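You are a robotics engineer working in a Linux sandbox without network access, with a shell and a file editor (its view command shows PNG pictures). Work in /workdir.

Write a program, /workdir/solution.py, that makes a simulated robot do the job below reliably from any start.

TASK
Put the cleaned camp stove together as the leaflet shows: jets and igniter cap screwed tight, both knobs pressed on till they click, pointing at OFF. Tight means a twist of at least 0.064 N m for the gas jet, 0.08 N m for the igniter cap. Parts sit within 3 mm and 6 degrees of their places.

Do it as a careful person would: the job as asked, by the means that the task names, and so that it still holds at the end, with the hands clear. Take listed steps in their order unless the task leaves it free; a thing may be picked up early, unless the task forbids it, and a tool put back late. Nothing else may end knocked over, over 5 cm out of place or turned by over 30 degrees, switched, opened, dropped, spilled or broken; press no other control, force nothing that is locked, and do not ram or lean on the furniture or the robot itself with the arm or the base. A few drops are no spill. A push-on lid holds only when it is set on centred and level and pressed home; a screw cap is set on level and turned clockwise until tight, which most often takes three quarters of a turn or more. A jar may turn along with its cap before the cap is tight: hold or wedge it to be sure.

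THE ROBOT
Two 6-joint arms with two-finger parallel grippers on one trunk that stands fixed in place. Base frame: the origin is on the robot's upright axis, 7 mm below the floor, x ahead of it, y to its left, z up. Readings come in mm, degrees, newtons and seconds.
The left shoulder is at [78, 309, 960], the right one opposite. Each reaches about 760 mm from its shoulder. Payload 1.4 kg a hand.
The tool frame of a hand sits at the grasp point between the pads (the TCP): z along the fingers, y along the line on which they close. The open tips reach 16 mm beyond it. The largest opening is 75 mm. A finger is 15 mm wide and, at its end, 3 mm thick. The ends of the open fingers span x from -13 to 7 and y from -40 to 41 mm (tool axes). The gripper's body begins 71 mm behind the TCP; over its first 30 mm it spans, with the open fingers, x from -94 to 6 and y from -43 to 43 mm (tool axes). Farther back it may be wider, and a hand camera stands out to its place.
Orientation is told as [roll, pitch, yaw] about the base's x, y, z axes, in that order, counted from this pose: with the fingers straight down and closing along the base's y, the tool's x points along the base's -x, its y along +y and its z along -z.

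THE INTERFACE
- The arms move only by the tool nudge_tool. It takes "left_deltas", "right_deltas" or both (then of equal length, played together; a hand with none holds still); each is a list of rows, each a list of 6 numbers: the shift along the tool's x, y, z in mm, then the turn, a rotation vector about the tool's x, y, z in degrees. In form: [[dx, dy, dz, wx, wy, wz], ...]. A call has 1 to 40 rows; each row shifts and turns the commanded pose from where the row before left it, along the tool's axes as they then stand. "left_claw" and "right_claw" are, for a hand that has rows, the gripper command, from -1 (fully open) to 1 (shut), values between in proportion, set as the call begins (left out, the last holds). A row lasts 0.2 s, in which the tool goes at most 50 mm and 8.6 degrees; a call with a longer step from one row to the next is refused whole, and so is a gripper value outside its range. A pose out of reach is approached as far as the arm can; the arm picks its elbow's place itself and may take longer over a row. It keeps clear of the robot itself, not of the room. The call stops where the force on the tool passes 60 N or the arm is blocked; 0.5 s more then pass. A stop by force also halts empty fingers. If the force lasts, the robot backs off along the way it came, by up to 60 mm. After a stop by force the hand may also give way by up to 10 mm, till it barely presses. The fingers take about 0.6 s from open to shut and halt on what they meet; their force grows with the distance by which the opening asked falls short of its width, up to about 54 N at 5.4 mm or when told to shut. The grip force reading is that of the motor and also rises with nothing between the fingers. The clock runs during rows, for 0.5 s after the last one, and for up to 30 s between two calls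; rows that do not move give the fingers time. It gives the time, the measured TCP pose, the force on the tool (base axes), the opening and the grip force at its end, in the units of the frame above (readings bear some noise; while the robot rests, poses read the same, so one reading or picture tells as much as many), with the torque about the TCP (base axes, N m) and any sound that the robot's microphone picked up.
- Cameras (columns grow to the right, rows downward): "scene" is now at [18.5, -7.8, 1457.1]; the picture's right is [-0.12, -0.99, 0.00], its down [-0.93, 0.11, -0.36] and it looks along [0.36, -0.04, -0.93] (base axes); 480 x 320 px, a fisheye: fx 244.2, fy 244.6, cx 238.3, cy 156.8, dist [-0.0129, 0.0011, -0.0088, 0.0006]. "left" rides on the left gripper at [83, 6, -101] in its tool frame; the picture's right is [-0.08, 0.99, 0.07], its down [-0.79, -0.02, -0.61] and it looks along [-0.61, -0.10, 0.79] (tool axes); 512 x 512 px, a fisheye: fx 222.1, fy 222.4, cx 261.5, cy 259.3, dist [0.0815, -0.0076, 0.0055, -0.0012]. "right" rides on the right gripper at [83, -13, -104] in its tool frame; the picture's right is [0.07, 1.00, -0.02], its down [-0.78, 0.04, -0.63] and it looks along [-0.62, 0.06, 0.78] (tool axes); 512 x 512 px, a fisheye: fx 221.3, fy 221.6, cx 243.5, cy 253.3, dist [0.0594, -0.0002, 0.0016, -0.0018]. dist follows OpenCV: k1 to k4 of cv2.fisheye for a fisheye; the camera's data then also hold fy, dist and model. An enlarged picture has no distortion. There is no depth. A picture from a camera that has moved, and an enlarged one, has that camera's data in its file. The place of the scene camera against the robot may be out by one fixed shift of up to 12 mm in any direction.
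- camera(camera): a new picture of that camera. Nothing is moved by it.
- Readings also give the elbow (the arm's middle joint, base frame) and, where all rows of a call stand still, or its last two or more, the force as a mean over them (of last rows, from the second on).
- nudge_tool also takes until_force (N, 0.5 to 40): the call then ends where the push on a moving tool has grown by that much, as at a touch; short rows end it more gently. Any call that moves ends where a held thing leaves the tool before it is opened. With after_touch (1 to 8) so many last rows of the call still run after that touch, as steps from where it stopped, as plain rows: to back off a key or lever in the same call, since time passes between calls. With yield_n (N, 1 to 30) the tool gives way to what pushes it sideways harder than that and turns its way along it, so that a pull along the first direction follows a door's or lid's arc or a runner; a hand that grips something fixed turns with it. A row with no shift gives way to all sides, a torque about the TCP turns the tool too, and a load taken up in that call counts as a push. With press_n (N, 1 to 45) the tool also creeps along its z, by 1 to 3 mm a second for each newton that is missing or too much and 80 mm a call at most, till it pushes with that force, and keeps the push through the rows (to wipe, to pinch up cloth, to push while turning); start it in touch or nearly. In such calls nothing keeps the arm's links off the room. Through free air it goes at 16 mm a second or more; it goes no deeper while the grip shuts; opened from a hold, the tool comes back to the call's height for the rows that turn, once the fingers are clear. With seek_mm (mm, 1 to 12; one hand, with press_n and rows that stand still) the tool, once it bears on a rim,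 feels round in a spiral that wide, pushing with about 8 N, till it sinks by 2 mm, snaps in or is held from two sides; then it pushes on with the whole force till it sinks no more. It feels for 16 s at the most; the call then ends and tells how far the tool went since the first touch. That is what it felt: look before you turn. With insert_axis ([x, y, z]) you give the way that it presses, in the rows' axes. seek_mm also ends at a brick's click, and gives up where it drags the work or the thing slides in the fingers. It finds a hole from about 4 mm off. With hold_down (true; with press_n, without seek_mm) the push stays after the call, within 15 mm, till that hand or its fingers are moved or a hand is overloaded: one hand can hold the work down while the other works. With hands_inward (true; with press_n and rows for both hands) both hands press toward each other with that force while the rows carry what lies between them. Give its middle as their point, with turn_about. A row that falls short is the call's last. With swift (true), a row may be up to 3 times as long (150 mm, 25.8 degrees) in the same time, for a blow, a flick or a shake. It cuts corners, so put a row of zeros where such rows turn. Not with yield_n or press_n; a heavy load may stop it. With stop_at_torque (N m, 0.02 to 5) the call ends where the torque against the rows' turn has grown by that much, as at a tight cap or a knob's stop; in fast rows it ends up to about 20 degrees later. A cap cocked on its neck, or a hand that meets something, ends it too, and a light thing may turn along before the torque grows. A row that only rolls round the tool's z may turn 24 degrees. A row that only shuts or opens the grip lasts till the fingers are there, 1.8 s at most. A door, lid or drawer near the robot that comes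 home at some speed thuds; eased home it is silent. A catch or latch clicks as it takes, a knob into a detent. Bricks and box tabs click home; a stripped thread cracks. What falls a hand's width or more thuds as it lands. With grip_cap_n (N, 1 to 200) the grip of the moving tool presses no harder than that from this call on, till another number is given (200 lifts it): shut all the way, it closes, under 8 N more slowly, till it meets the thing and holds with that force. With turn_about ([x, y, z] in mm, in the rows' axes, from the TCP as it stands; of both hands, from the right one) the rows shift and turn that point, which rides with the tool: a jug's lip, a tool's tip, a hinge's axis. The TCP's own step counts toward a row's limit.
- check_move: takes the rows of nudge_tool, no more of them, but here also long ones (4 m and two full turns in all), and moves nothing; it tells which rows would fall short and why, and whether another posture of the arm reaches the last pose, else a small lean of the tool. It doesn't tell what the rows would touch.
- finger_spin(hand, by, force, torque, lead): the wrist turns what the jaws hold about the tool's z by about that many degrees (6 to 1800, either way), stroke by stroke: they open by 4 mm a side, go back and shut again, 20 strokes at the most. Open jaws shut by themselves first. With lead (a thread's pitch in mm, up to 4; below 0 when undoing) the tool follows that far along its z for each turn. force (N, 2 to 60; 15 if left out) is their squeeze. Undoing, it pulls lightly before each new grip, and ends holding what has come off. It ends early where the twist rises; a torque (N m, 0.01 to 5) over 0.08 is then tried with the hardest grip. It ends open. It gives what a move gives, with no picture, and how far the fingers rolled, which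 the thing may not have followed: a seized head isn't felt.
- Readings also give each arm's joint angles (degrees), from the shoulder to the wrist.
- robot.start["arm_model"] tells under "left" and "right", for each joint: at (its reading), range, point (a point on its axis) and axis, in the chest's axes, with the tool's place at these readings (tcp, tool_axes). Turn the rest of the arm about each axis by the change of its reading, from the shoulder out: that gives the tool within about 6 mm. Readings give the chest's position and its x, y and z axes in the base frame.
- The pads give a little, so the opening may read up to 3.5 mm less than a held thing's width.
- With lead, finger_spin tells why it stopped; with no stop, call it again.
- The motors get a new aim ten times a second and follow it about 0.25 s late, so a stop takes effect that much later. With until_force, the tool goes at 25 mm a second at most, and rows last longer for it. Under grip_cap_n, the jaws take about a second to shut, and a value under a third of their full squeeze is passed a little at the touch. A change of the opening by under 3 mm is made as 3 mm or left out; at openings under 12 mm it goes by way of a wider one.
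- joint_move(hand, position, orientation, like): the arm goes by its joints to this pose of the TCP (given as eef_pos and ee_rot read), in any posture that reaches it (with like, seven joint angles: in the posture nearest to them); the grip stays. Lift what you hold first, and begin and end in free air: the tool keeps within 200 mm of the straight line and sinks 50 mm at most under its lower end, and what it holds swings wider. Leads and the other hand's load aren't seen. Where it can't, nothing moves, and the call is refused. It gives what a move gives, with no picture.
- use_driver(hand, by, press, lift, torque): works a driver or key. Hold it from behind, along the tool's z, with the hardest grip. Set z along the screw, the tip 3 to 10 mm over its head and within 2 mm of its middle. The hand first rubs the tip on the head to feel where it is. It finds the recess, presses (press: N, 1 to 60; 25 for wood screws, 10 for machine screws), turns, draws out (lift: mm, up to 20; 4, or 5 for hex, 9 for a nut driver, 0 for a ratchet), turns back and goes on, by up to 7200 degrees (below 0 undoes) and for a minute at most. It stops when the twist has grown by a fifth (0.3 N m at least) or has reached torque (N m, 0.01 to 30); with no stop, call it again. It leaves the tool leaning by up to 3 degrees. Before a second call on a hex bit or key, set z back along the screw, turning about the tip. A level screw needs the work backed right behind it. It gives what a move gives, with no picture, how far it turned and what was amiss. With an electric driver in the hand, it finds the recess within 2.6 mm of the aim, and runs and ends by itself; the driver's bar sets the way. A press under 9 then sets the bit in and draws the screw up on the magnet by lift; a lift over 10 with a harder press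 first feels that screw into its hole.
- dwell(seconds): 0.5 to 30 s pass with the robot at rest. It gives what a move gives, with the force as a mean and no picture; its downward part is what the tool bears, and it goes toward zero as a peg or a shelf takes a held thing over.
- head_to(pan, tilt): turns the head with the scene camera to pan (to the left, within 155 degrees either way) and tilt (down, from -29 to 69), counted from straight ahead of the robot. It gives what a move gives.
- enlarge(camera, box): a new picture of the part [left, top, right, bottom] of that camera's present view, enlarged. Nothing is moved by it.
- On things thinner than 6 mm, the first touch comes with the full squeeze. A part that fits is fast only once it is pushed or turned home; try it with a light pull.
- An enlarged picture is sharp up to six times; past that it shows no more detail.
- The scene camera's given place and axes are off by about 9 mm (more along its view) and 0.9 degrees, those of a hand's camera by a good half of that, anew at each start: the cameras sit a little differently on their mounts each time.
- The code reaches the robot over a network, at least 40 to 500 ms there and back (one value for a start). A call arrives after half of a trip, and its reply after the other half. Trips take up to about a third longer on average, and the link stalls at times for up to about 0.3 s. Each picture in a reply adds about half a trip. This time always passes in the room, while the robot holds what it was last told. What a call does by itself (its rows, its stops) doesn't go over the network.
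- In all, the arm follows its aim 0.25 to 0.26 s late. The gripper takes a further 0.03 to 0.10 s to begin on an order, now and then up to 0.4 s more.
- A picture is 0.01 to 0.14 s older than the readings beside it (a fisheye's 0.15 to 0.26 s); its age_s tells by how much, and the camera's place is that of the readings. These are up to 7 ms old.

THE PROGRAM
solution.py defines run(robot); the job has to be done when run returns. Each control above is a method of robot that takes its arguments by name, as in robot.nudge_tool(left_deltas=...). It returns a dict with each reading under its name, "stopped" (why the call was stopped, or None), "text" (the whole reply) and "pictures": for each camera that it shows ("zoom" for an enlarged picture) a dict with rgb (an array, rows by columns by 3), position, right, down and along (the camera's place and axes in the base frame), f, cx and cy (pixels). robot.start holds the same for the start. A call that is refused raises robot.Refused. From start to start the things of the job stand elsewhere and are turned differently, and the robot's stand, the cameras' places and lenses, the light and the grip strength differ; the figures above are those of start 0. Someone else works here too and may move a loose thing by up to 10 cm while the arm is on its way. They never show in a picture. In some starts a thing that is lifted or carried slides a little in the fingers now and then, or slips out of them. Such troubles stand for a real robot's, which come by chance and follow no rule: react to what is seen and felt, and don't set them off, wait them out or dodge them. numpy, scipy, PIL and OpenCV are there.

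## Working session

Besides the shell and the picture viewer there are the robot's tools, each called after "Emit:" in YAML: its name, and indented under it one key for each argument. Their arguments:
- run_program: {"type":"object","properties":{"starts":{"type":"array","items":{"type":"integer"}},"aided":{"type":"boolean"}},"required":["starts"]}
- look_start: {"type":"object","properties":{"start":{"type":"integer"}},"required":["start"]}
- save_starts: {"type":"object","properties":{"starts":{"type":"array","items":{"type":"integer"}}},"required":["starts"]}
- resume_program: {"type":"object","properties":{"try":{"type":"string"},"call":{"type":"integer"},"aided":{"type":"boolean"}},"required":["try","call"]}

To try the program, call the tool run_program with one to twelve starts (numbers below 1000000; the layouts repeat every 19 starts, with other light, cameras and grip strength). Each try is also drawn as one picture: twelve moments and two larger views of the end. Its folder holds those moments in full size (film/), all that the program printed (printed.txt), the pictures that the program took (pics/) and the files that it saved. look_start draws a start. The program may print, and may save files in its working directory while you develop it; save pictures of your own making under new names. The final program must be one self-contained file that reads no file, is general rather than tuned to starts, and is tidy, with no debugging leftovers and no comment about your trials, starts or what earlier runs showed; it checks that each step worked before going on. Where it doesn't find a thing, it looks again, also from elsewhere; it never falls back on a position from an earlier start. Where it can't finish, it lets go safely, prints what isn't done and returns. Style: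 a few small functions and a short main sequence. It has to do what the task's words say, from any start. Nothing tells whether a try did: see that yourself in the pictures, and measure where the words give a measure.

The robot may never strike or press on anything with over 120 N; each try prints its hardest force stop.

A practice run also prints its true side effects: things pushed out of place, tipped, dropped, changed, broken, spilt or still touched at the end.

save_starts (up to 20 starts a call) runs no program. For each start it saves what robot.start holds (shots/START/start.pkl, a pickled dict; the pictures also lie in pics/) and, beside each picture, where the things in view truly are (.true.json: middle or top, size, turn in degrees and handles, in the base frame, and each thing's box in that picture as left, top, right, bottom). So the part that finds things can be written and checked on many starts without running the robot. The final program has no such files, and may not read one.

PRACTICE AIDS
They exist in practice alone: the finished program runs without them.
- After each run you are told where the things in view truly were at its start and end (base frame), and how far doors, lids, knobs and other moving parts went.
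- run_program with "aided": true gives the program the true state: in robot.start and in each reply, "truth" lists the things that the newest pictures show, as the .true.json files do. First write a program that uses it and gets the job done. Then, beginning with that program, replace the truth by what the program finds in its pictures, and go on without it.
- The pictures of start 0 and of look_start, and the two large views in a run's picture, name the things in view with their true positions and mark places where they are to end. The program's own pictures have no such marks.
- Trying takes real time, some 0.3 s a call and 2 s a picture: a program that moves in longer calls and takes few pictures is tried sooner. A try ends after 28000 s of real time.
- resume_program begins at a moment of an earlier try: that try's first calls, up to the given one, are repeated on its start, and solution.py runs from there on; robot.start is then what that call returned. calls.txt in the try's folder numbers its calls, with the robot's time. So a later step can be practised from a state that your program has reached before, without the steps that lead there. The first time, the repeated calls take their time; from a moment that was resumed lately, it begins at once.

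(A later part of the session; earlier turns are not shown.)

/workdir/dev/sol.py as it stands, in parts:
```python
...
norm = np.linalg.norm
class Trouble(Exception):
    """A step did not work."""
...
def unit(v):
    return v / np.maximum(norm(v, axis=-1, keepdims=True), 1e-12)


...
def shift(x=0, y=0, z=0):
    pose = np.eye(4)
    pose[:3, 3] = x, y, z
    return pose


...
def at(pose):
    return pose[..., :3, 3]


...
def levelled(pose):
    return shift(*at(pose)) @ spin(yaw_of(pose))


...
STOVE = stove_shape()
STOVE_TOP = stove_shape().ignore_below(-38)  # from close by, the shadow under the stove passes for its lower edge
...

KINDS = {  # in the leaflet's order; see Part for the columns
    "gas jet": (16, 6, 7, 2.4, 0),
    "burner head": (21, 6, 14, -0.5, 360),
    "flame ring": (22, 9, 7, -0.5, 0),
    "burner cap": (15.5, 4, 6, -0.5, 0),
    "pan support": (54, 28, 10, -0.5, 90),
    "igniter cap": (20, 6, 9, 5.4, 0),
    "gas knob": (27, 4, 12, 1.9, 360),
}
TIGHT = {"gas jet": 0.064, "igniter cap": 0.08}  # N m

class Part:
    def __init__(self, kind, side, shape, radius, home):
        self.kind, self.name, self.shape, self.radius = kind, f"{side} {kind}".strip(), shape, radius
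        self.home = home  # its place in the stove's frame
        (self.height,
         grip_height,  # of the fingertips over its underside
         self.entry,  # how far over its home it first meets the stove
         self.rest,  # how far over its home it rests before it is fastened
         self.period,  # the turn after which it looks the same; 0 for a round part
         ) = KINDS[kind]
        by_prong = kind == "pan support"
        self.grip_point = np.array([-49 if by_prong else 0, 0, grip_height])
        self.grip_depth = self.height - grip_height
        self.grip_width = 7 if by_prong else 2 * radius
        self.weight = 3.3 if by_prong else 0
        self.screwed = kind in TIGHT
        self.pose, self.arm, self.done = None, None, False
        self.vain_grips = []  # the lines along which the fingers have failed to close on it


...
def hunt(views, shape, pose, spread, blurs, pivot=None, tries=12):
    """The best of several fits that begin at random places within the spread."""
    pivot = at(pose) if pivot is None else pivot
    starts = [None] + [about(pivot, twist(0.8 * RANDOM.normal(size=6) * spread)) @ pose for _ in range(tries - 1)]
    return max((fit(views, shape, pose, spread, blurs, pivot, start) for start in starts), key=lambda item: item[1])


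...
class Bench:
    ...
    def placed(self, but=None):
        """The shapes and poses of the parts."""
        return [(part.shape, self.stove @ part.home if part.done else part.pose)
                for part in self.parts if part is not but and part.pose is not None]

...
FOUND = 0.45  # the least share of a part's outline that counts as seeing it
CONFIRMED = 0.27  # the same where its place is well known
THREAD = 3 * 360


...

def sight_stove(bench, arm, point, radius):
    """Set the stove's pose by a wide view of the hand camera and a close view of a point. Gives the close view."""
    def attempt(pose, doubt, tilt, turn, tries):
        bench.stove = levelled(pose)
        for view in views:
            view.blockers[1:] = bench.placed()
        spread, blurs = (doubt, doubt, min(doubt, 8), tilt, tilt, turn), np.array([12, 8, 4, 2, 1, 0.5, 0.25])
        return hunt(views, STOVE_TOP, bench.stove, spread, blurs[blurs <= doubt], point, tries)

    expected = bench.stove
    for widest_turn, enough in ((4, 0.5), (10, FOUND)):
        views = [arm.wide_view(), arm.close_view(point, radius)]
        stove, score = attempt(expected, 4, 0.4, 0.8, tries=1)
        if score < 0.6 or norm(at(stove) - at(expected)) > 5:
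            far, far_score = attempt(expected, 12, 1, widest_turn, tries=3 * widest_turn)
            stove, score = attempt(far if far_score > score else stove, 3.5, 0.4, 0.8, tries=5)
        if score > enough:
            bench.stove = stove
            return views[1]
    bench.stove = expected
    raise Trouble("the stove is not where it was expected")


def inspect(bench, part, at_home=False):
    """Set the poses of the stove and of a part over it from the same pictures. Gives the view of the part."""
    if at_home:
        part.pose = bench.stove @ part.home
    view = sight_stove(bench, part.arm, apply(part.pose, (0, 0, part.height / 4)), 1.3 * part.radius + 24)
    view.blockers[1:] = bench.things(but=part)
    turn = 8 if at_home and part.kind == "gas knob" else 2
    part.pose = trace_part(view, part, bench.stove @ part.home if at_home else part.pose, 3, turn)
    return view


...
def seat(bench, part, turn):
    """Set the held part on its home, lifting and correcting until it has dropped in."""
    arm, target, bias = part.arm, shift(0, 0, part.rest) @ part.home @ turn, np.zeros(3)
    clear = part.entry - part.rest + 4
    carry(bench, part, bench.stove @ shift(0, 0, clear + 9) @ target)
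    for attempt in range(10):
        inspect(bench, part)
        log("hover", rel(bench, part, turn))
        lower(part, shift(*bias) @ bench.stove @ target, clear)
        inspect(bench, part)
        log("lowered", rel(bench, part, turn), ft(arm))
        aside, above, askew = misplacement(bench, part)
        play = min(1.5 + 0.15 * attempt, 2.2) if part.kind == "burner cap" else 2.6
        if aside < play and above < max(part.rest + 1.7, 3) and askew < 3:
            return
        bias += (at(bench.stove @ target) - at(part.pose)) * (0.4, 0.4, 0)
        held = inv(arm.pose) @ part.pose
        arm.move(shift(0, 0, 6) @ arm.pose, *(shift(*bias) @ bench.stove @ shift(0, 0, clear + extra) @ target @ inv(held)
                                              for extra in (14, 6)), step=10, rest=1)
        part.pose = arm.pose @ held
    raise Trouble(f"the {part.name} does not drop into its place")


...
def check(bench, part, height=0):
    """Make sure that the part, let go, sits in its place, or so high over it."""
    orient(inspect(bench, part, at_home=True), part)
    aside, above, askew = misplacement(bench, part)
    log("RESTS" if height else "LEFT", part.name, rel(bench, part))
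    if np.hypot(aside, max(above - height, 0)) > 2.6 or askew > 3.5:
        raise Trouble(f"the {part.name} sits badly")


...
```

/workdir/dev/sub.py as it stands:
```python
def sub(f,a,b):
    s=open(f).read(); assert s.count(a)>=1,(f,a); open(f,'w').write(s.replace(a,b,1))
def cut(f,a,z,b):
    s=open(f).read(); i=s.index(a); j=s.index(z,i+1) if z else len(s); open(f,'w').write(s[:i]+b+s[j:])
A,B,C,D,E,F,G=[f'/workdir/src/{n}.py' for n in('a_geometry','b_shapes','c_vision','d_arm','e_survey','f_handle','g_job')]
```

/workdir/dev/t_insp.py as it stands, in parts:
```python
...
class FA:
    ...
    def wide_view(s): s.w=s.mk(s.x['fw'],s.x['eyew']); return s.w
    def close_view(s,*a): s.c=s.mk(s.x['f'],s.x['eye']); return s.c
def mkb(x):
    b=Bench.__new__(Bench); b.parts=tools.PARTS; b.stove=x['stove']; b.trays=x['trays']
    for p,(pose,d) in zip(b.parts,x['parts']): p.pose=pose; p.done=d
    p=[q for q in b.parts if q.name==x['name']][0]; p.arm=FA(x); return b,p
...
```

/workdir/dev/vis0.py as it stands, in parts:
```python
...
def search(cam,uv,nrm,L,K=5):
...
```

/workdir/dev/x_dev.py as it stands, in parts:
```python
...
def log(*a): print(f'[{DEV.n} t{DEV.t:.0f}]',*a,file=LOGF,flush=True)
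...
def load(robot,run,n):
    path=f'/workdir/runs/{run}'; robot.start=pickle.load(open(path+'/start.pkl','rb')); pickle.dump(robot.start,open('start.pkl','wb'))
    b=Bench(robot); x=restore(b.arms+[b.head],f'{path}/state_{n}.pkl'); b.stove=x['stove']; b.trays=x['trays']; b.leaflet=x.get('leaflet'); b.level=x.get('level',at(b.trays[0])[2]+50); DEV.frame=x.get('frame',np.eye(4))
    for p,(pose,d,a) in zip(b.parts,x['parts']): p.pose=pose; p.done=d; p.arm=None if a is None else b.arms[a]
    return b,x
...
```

View /tmp/m.png

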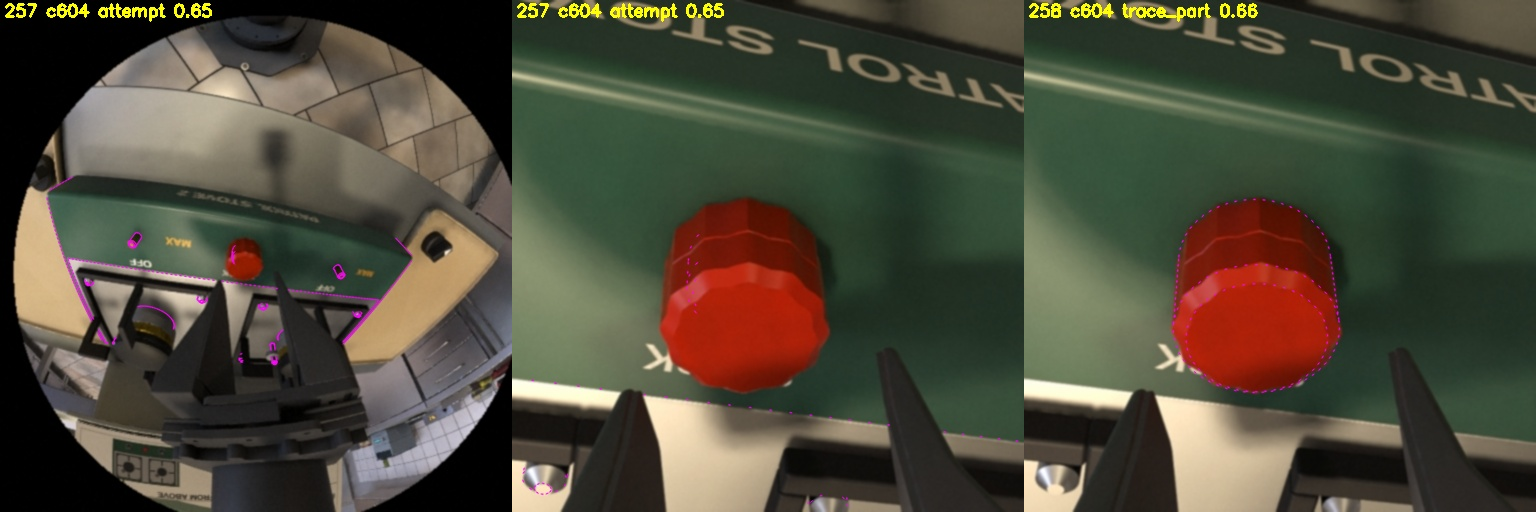

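```bash
cd /workdir/dev; cat > t_sv6.py <<'EOF'
from t_insp import *
X,R=pickle.load(open('/tmp/base.pkl','rb'))
I=[i for i,x in enumerate(X) if x['stage']=='hover' and R[i][0][6]>.55 and ('knob' in x['name'] or 'igniter' in x['name'] or i%8==0)]
V={'1':(STOVE_TOP,12,8,12),'2':(STOVE,12,8,12),'3':(STOVE_TOP,4,12,9),'4':(STOVE,4,12,9)}
def f(i):
    x=X[i]; b,p=mkb(x); S,p.pose=R[i][1]; rg=np.random.default_rng(i); E=S@shift(*unit(rg.normal(size=3)*(1,1,.6))*13); vs=[p.arm.wide_view(),p.arm.close_view()]; out=[]
    for var in sys.argv[1:]:
        sh,top,tries,d=V[var]; b.stove=levelled(E); t=time.time()
        for v in vs: v.blockers[1:]=b.placed()
        Q,s=hunt(vs,sh,b.stove,(d,d,8,1,1,4),[k for k in(12,8,4,2,1,.5,.25) if k<=top],at(p.pose),tries)
        out.append((norm(at(Q@p.home)-at(S@p.home)),time.time()-t))
    return out
E=np.array(Pool(2).map(f,I)); print(len(I),(E[...,0]>3).sum(0),E[...,1].mean(0))
for i,e in zip(I,E):
    if e[:,0].max()>3: print(X[i]['name'],X[i]['lean'],e[:,0])
EOF
time OMP_NUM_THREADS=1 python3 t_sv6.py 1 2 3 4
```

```text
91 [17 14 17 15] [2.71 2.92 2.78 3.01]
small flame ring 40.0 [18.44 18.44 14.63  0.07]
small burner cap 30.0 [0.11 6.46 6.41 6.46]
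small gas knob 20.0 [7.56 0.47 0.3  0.49]
small gas knob 40.0 [0.25 0.24 4.86 0.29]
small gas knob 15.0 [ 4.22  0.1   0.25 13.69]
small flame ring 30.0 [3.54 3.52 0.03 0.03]
large gas knob 10.0 [11.84  0.25  0.16  0.28]
small pan support 25.0 [0.17 0.04 3.69 0.04]
igniter cap 25.0 [ 0.03  0.03  4.06 31.52]
large gas knob 40.0 [1.96 5.58 0.81 2.42]
large pan support 35.0 [0.05 0.05 0.05 6.08]
igniter cap 30.0 [11.33 34.15  0.14 30.63]
small gas knob 40.0 [ 5.18 15.    3.06  8.13]
small gas knob 40.0 [ 0.12  7.61  5.56 21.97]
small burner cap 25.0 [0.04 0.09 0.05 3.79]
large gas knob 40.0 [0.94 0.15 3.38 0.51]
igniter cap 35.0 [ 0.51  0.26 16.89  0.25]
small gas knob 40.0 [11.08  1.27 24.58  0.84]
small gas knob 40.0 [0.21 0.12 9.06 6.06]
large gas knob 15.0 [0.3  0.1  0.15 4.33]
large flame ring 40.0 [3.22 3.19 0.03 0.03]
igniter cap 20.0 [0.36 0.11 5.31 0.11]
large gas knob 40.0 [5.56 1.92 2.05 1.93]
small gas knob 40.0 [34.35 26.92  0.19  0.03]
igniter cap 20.0 [ 0.07  0.07 15.52 15.46]
large gas knob 40.0 [0.06 0.06 5.3  0.1 ]
small gas knob 35.0 [18.55 17.31  0.35  0.38]
small gas knob 41.0 [20.93 13.98  0.3  25.62]
large gas knob 15.0 [14.95 24.96 14.95 25.69]
large gas knob 40.0 [3.07 3.07 1.21 0.23]
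igniter cap 30.0 [20.37  4.83 18.35  0.02]
small gas knob 40.0 [10.7   0.38  1.87  6.27]
large gas knob 20.0 [0.06 0.03 0.05 6.38]
large gas knob 25.0 [ 0.26  0.02 12.75  0.03]
real	9m0.482s
user	17m8.799s
sys	0m0.503s
```

```bash
cd /workdir; cat > /tmp/e.py <<'EOF'
from sub import *
cut(F,'def sight_stove','def inspect','''def sight_stove(bench, arm, point, radius):
    """Set the stove's pose by a wide view of the hand camera and a close view of a point. Gives the close view."""
    def attempt(pose, spread, blur, tries):
        bench.stove = levelled(pose)
        for view in views:
            view.blockers[1:] = bench.placed()
        return hunt(views, STOVE_TOP, bench.stove, spread, narrowing(blur), point, tries)

    expected, near, far = bench.stove, (3.5, 3.5, 3.5, 0.4, 0.4, 0.8), (11, 11, 8, 1, 1, 4)
    for blur, tries, enough in ((12, 12, 0.5), (4, 40, FOUND)):
        views = [arm.wide_view(), arm.close_view(point, radius)]
        stove, score = attempt(expected, near, blur=4, tries=1)
        if score < 0.6 or norm(at(stove) - at(expected)) > 5:
            other, other_score = attempt(expected, far, blur, tries)
            stove, score = attempt(other if other_score > score else stove, near, blur=2, tries=5)
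        if score > enough:
            bench.stove = stove
            return views[1]
    bench.stove = expected
    raise Trouble("the stove is not where it was expected")


''')
sub(F,"narrowing(blur), point, tries)","BLURS[BLURS <= blur], point, tries)")
sub(F,"THREAD = 3 * 360\n","BLURS = np.array([12, 8, 4, 2, 1, 0.5, 0.25])\nTHREAD = 3 * 360\n")
cut(B,'KINDS = {','TIGHT =','''KINDS = {  # in the leaflet's order; see Part for the columns
    "gas jet": (16, 6, 7, 2.4, 2.7, 0),
    "burner head": (21, 6, 14, -0.5, 3.2, 360),
    "flame ring": (22, 9, 7, -0.5, 3, 0),
    "burner cap": (15.5, 4, 6, -0.5, 2.6, 0),
    "pan support": (54, 28, 10, -0.5, 4, 90),
    "igniter cap": (20, 6, 9, 5.4, 3, 0),
    "gas knob": (27, 4, 12, 1.9, 4.5, 360),
}
''')
sub(B,'''         self.period,''','''         self.slack,  # within this distance its seat centres it
         self.period,''')
sub(F,'if part.kind == "burner cap" else 2.6','if part.kind == "burner cap" else part.slack')
sub(G,'> 2.6 or askew','> part.slack or askew')
EOF
PYTHONPATH=dev python3 /tmp/e.py; python3 - <<'EOF'
import re,glob,numpy as np
np.set_printoptions(precision=1,suppress=True,linewidth=170)
K={}
for f in glob.glob('/workdir/runs/03[689]*/log.txt')+glob.glob('/workdir/runs/04[02]*/log.txt'):
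    for l in open(f):
        m=re.search(r'PLAN (?:small |large )?(.*) (left|right) .*HOME',l)
        if m: k=m[1]
        m=re.search(r'lowered gap \[(.*?)\] true \[(.*?)\]',l)
        if m:
            g=np.array(m[1].split(),float); t=np.array(m[2].split(),float)
            K.setdefault(k,[]).append((np.hypot(*g[:2]),g[2],np.linalg.norm(g[3:5]),np.hypot(*t[:2]),t[2]))
for k,v in K.items():
    v=np.array(v); rest={'gas jet':2.4,'igniter cap':5.4,'gas knob':1.9}.get(k,0)
    s=v[(v[:,0]>2.3)&(v[:,0]<6)&(v[:,1]<max(rest+1.7,3)+1)]
    print(k,len(v)); print(s[np.argsort(s[:,0])].T)
EOF
```

```text
gas jet 135
[]
burner head 142
[[ 2.3  2.4  2.7  2.7  3.   3.7  3.7  3.8  3.8  3.8]
 [-0.8 -0.3 -0.4 -0.5 -0.9  3.   2.   2.5  2.5  2.4]
 [ 0.9  1.4  0.8  0.6  0.7  8.3  7.2  8.4  8.5  8.5]
 [ 1.7  0.8  0.6  1.4  1.2  1.1  1.6  0.6  0.6  0.6]
 [ 0.   0.   0.   0.   0.  -1.  -2.  -2.  -3.  -3. ]]
flame ring 119
[[2.6]
 [0.1]
 [0.5]
 [1.8]
 [0.3]]
burner cap 155
[[ 2.3  2.4  2.5  2.7  2.7  2.7  2.9  3. ]
 [-0.1 -0.2  0.1 -0.3  0.3 -0.8 -0.3 -6.8]
 [ 1.1  0.9  1.4  0.7  0.7  0.7  0.9  1.4]
 [ 2.1  2.1  2.5  1.6  1.2  1.8  3.2  3.4]
 [-0.7 -0.7 -0.7 -0.7 -0.7 -0.7 -0.7 -1.7]]
pan support 120
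[[ 2.3  2.6  3.   3.2]
 [-1.3  3.7 -2.  -2.7]
 [ 0.4  1.2  0.9  0.7]
 [ 1.7  1.5  0.7  0.6]
 [ 0.   5.   0.   0. ]]
igniter cap 71
[]
gas knob 195
[[2.8 3.3 3.4 3.5 3.6 3.7 3.9 4.1 4.1 4.3 4.7]
 [1.1 3.  0.5 0.6 0.7 0.5 1.5 1.7 1.6 1.4 1.3]
 [1.9 0.7 0.8 1.2 1.5 0.9 0.3 0.6 0.2 0.3 0.3]
 [2.2 1.2 1.2 1.2 2.2 1.2 0.8 0.8 0.8 0.8 0.8]
 [1.  1.  1.  1.  1.  1.  1.  1.  1.  1.  1. ]]
```

```bash
cd /workdir && cat dev/build.py && wc -l src/*.py && cat src/a_geometry.py src/b_shapes.py
```

```text
import glob,sys
def source(): return '\n\n'.join(open(f).read() for f in sorted(glob.glob('/workdir/src/*.py')))
if __name__=='__main__':
    s=source(); open('/workdir/dev/sol.py','w').write(s)
    for f in sys.argv[1:]: s+='\n\n'+open(f'/workdir/dev/{f}.py').read()
    open('/workdir/solution.py','w').write(s); compile(s,'solution.py','exec')
   95 src/a_geometry.py
  273 src/b_shapes.py
  175 src/c_vision.py
  261 src/d_arm.py
  226 src/e_survey.py
  435 src/f_handle.py
  174 src/g_job.py
 1639 total
"""Put the camp stove together in the order of its leaflet.

The scene camera finds the stove and the parts. Each hand camera then fits
known outlines to its pictures, first to calibrate the soft arm against the
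stove, then to guide each part into its place. Lengths are in mm, angles in
degrees, and a pose is a 4 x 4 matrix in the base frame.
"""
from contextlib import suppress
from dataclasses import dataclass
from functools import cached_property, lru_cache
from itertools import accumulate, product

import cv2
import numpy as np
from scipy.optimize import least_squares
from scipy.spatial import ConvexHull, KDTree
from scipy.spatial.transform import Rotation

RANDOM = np.random.default_rng(0)
norm = np.linalg.norm


class Trouble(Exception):
    """A step did not work."""


# ---------------------------------------------------------------- geometry

UP = np.array([0.0, 0.0, 1.0])
FINGERS_DOWN = np.diag([-1.0, 1.0, -1.0, 1.0])


def unit(v):
    return v / np.maximum(norm(v, axis=-1, keepdims=True), 1e-12)


def wrap(angle, period=360):
    return (angle + period / 2) % period - period / 2


def shift(x=0, y=0, z=0):
    pose = np.eye(4)
    pose[:3, 3] = x, y, z
    return pose


def twist(six):
    """The pose, or poses, for a shift followed by a rotation vector."""
    six = np.array(six, float)
    pose = np.zeros(six.shape[:-1] + (4, 4))
    pose[..., :3, :3] = Rotation.from_rotvec(six[..., 3:], degrees=True).as_matrix()
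    pose[..., :3, 3] = six[..., :3]
    pose[..., 3, 3] = 1
    return pose


def untwist(pose):
    return np.r_[pose[:3, 3], Rotation.from_matrix(pose[:3, :3]).as_rotvec(degrees=True)]


def spin(yaw):
    return twist([0, 0, 0, 0, 0, yaw])


def inv(pose):
    return np.linalg.inv(pose)


def apply(pose, points):
    return np.asarray(points) @ pose[:3, :3].T + pose[:3, 3]


def at(pose):
    return pose[..., :3, 3]


def about(point, motion):
    """The motion carried out about a point instead of the origin."""
    return shift(*point) @ motion @ shift(*-point)


def bearing(v):
    return np.degrees(np.arctan2(v[1], v[0]))


def yaw_of(pose):
    return bearing(pose[:, 0])


def tilt_of(pose):
    return np.degrees(np.arccos(np.clip(pose[..., 2, 2], -1, 1)))


def levelled(pose):
    return shift(*at(pose)) @ spin(yaw_of(pose))
# ------------------------------------------------------------------ shapes

# Weights on log RGB that give more on a thing than beside it. Pale things are told by their edges alone.
BLACK, BRASS, PALE = (-0.7, -0.7, -0.7), (2.0, 2.0, -4.0), None
RED, GREEN = (2.5, -2.5, 0.0), (-4.0, 5.0, -1.0)


class Shape:
    """A rigid thing as a camera sees it: edges to look for, solids that hide them.

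    An edge sample is a point, a direction and a radius. With a radius the edge
    is round, and its outline lies that far beside the point.
    """

    def __init__(self, tint, pitch=2.0):
        self.tint, self.pitch = tint, pitch
        self.edges = np.zeros((0, 7))
        self.solids = []

    def _add(self, points, direction, radius=0):
        for side in {radius, -radius}:
            rows = np.c_[points, np.broadcast_to(direction, points.shape), np.full(len(points), side)]
            self.edges = np.r_[self.edges, rows]

    def _spaced(self, length, least):
        count = max(least, int(length / self.pitch))
        return (np.arange(count) + 0.5) / count

    def line(self, a, b, radius=0):
        step = np.subtract(b, a)
        self._add(a + np.outer(self._spaced(norm(step), 2), step), unit(step), radius)

    def loop(self, corners, radius=0):
        for a, b in zip(corners, np.roll(corners, -1, axis=0)):
            self.line(a, b, radius)
        return self

    def solid(self, corners, section=None):
        planes = np.unique(ConvexHull(corners).equations.round(5), axis=0)
        self.solids.append((planes, section))

    def prism(self, low, high):
        """A convex body between two loops of corners."""
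        self.loop(low)
        self.loop(high)
        for a, b in zip(low, high):
            self.line(a, b)
        self.solid(np.r_[low, high])
        return self

    def block(self, low, high, radius=0, yaw=0):
        """A box between two corners, with edges rounded by the radius."""
        (x0, y0, z0), (x1, y1, z1) = np.add(low, radius), np.subtract(high, radius)
        low, high = (apply(spin(yaw), [(x0, y0, z), (x1, y0, z), (x1, y1, z), (x0, y1, z)]) for z in (z0, z1))
        self.loop(low, radius)
        self.loop(high, radius)
        for a, b in zip(low, high):
            self.line(a, b, radius)
        ball = radius * unit(np.array(list(product((-1, 0, 1), repeat=3))))
        self.solid((np.r_[low, high][:, None] + ball).reshape(-1, 3))
        return self

    def turned(self, profile, x=0, y=0):
        """An upright body of revolution with a section of (radius, height) corners."""
        for r, z in profile:
            if r:
                a = 2 * np.pi * self._spaced(2 * np.pi * r, 10)
                self._add(np.c_[x + r * np.cos(a), y + r * np.sin(a), z + 0 * a], np.c_[-np.sin(a), np.cos(a), 0 * a])
        for (r0, z0), (r1, z1) in zip(profile, profile[1:]):
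            if r0 == r1 and z1 > z0:
                self.line((x, y, z0), (x, y, z1), r0)
        (_, z0), (r, z1) = np.min(profile, axis=0), np.max(profile, axis=0)
        section = np.zeros((int(20 * (z1 - z0)) + 2, int(30 * r)), np.uint8)
        cv2.fillPoly(section, [np.int32(np.round(20 * np.subtract(profile, (0, z0))))], 1)
        section = cv2.erode(section, np.ones((5, 5))) > 0
        self.solid(list(product((x - r, x + r), (y - r, y + r), (z0, z1))), (section, (x, y, z0)))
        return self

    def ignore_below(self, height):
        self.edges = self.edges[self.edges[:, 2] > height]
        return self

    def hides(self, points, eye, behind=0.0):
        """Which lines of sight meet a solid, from so far behind their point on."""
        length, way = norm(eye - points, axis=1), unit(eye - points)
        hidden = np.zeros(len(points), bool)
        for planes, section in self.solids:
            rate = way @ planes[:, :3].T + 1e-9
            cross = -(points @ planes[:, :3].T + planes[:, 3] + 0.1) / rate
            enter = np.maximum(np.where(rate < 0, cross, -np.inf).max(axis=1), -behind)
            leave = np.minimum(np.where(rate > 0, cross, np.inf).min(axis=1), length)
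            met = np.flatnonzero(enter < leave)
            if section:
                table, foot = section
                steps = np.linspace(enter[met], leave[met], 24)
                x, y, z = (20 * (points[met] - foot + steps[..., None] * way[met])).T
                met = met[table[z.astype(int), np.hypot(x, y).astype(int)].any(axis=1)]
            hidden[met] = True
        return hidden

    def outline(self, eye):
        """Points and directions of the edges that can be seen from the eye."""
        points, ways, radii = self.edges[:, :3], self.edges[:, 3:6], self.edges[:, 6]
        aside = np.cross(ways, points - eye)
        points = points + radii[:, None] * unit(aside + radii[:, None] * unit(np.cross(ways, aside)))
        seen = ~self.hides(points, eye, 2.0 * (radii != 0))
        return points[seen], ways[seen]

    @cached_property
    def skin(self):
        """Points on the surface, to keep clear of."""
        points, ways, radii = self.edges[:, :3], self.edges[:, 3:6], self.edges[:, 6:]
        return np.unique(np.concatenate([points + radii * np.cross(ways, axis) for axis in np.eye(3)]), axis=0)

    @cached_property
    def bounds(self):
        return self.skin.min(axis=0), self.skin.max(axis=0)

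    def overlaps(self, points):
        """Whether the box round the points meets the box round the shape."""
        return (self.bounds[0] < points.max(axis=0)).all() and (points.min(axis=0) < self.bounds[1]).all()

    def distance(self, points):
        """How far the nearest of the points stays outside the solids."""
        return min((points @ planes[:, :3].T + planes[:, 3]).max(axis=1).min() for planes, _ in self.solids)


# The stove's frame lies on its steel plate between the burners: x to the large burner, y to the back.
BURNER_X, PANEL_Y, PEG = 82.0, -106.0, 54.2
TABLE_Z, TRAY_Z, LEAFLET_Z = -50.0, -45.3, 98.0
BURNERS = {  # x, radius of the parts, of the well's bore and of the head's bore, offset of the electrode
    "small": (-BURNER_X, 23.5, 17.5, 12.5, 22.5),
    "large": (BURNER_X, 29.0, 21.5, 16.5, 26.3),
}


def pin(radius, height, chamfer):
    return [(0, 0), (radius, 0), (radius, height - chamfer), (radius - chamfer, height), (0, height)]


def stove_shape():
    stove = Shape(GREEN, 4.0).block((-165, -134.8, -44.5), (165, 72.2, -0.4), 4.0)
    stove.loop([(-158, -72.9, 0), (158, -72.9, 0), (158, 69.2, 0), (-158, 69.2, 0)])
    stove.pitch = 2.5
    for x, _, well, _, electrode in BURNERS.values():
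        stove.turned([(well + 3.85, 0), (well + 3.85, 8.1), (well + 1.5, 8.1), (well, 6.6), (well, 0)], x)
        stove.turned([(0, 0), (5.9, 0), (5.9, 4.2), (2.9, 4.2), (2.9, 10.1), (2, 11), (0, 11)], x)
        stove.turned(pin(2.5, 26, 1.7), x + electrode, electrode)
        stove.turned(pin(3, 11.7, 1), x, PANEL_Y)
        for dx, dy in product((-PEG, PEG), repeat=2):
            stove.turned(pin(4, 9.1, 2.5), x + dx, dy)
    return stove.turned(pin(9, 8.9, 1), 0, PANEL_Y)


def head_shape(radius, well, bore, electrode):
    rim, spigot = radius - 0.2, well - 1.1
    head = Shape(PALE).turned(
        [(bore, 0.5), (spigot, 0.5), (spigot, 9), (rim, 9), (rim, 21.1), (bore + 1.5, 21.1), (bore, 19.5)])
    return head.turned([(3.6, 12.4), (8.75, 12.4), (8.75, 18), (3.6, 18)], electrode, electrode)


def ring_shape(radius, bore):
    rim, spigot = radius - 0.3, bore - 0.9
    return Shape(BRASS).turned([(8, 0.6), (spigot, 0.6), (spigot, 7.1), (rim, 7.1), (rim, 16.3),
                                (13, 16.3), (13, 20.7), (11.5, 22.3), (8, 22.3)])


def cap_shape(radius):
    return Shape(BLACK).turned([(0, 0), (radius, 0), (radius, 12), (0, 15.5)])


def support_shape():
    support = Shape(BLACK, 3.0)
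    for yaw in range(0, 360, 90):
        support.block((59.35, -64.65, 0), (64.65, 64.65, 7.9), yaw=yaw)
        support.block((56, -2.85, 7.9), (64.5, 2.85, 40.4), yaw=yaw)
        support.block((33, -2.85, 39.4), (64.5, 2.85, 53.4), yaw=yaw)
    return support


def tray_walls_shape():
    walls = Shape(PALE, 4.0)
    for yaw, (x, y) in zip(range(0, 360, 90), 2 * [(175, 125), (125, 175)]):
        walls.block((x - 3, -y, 0), (x, y, 14.5), yaw=yaw)
    return walls


ARROW = np.array([(-4, 2, 27), (4, 2, 27), (0, 15, 27)])


def knob_shape():
    knob = Shape(BLACK, 1.5).turned(pin(17, 12.85, 2)).block((-6, -16, 9), (6, 16, 26.75), 2.3)
    knob.pitch = 0.7
    knob.loop(ARROW)
    return knob


def finger_sections(opening, side):
    """Three loops of corners across a finger, from its tip to its root, in the tool's frame."""
    for z, thickness in ((16, 2.6), (-12, 7.1), (-66, 28.6)):
        front, back, y = 7 + 0.023 * (16 - z), -6.9 - 0.7 * (16 - z), opening / 2 + 0.25
        yield [(front, side * y, z), (front, side * (y + thickness), z),
               (back, side * (y + thickness), z), (back, side * y, z)]


@lru_cache(None)
def hand_shape(opening, filled=False):
    """The gripper in the tool's frame; filled, with the room that the fingers sweep as they shut."""
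    hand = Shape(BLACK, 1.5)
    fingers = np.array([list(finger_sections(opening, side)) for side in (-1, 1)])
    for pieces in (fingers[:, :2], fingers[:, 1:]):
        if filled:
            hand.solid(pieces.reshape(-1, 3))
        else:
            hand.prism(*pieces[0]).prism(*pieces[1])
    hand.solid(list(product((-94, 14), (-62, 62), (-130, -66))))
    return hand


STOVE = stove_shape()
STOVE_TOP = stove_shape().ignore_below(-38)  # from close by, the shadow under the stove passes for its lower edge
PANEL = Shape(GREEN, 5.0).block((-164, -134, -1), (164, -73, 0))
LEAFLET = Shape(PALE, 8.0).loop([(0, -219, 0), (0, 219, 0), (124, 219, 280), (124, -219, 280)])
TRAY = Shape(PALE, 6.0).loop([(-175, -125, 10.5), (175, -125, 10.5), (175, 125, 10.5), (-175, 125, 10.5)])
TRAY_WALLS = tray_walls_shape()


KINDS = {  # in the leaflet's order; see Part for the columns
    "gas jet": (16, 6, 7, 2.4, 2.7, 0),
    "burner head": (21, 6, 14, -0.5, 3.2, 360),
    "flame ring": (22, 9, 7, -0.5, 3, 0),
    "burner cap": (15.5, 4, 6, -0.5, 2.6, 0),
    "pan support": (54, 28, 10, -0.5, 4, 90),
    "igniter cap": (20, 6, 9, 5.4, 3, 0),
    "gas knob": (27, 4, 12, 1.9, 4.5, 360),
}
TIGHT = {"gas jet": 0.064, "igniter cap": 0.08}  # N m


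class Part:
    def __init__(self, kind, side, shape, radius, home):
        self.kind, self.name, self.shape, self.radius = kind, f"{side} {kind}".strip(), shape, radius
        self.home = home  # its place in the stove's frame
        (self.height,
         grip_height,  # of the fingertips over its underside
         self.entry,  # how far over its home it first meets the stove
         self.rest,  # how far over its home it rests before it is fastened
         self.slack,  # within this distance its seat centres it
         self.period,  # the turn after which it looks the same; 0 for a round part
         ) = KINDS[kind]
        by_prong = kind == "pan support"
        self.grip_point = np.array([-49 if by_prong else 0, 0, grip_height])
        self.grip_depth = self.height - grip_height
        self.grip_width = 7 if by_prong else 2 * radius
        self.weight = 3.3 if by_prong else 0
        self.screwed = kind in TIGHT
        self.pose, self.arm, self.done = None, None, False
        self.vain_grips = []  # the lines along which the fingers have failed to close on it


def list_parts():
    """The parts, in the leaflet's order."""
    parts = [Part("igniter cap", "", Shape(RED, 1.5).turned(pin(12.75, 20, 2)), 12.75, shift(0, PANEL_Y))]
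    for side, (x, radius, well, bore, electrode) in BURNERS.items():
        parts += [
            Part("gas jet", side, Shape(BRASS, 1.0).turned(pin(6.85, 16, 2)), 6.85, shift(x, 0, 4.2)),
            Part("burner head", side, head_shape(radius, well, bore, electrode), radius, shift(x)),
            Part("flame ring", side, ring_shape(radius, bore), radius, shift(x, 0, 14.7)),
            Part("burner cap", side, cap_shape(radius), radius, shift(x, 0, 30.7)),
            Part("pan support", side, support_shape(), 65, shift(x)),
            Part("gas knob", side, knob_shape(), 17, shift(x, PANEL_Y)),
        ]
    return sorted(parts, key=lambda part: list(KINDS).index(part.kind))
```

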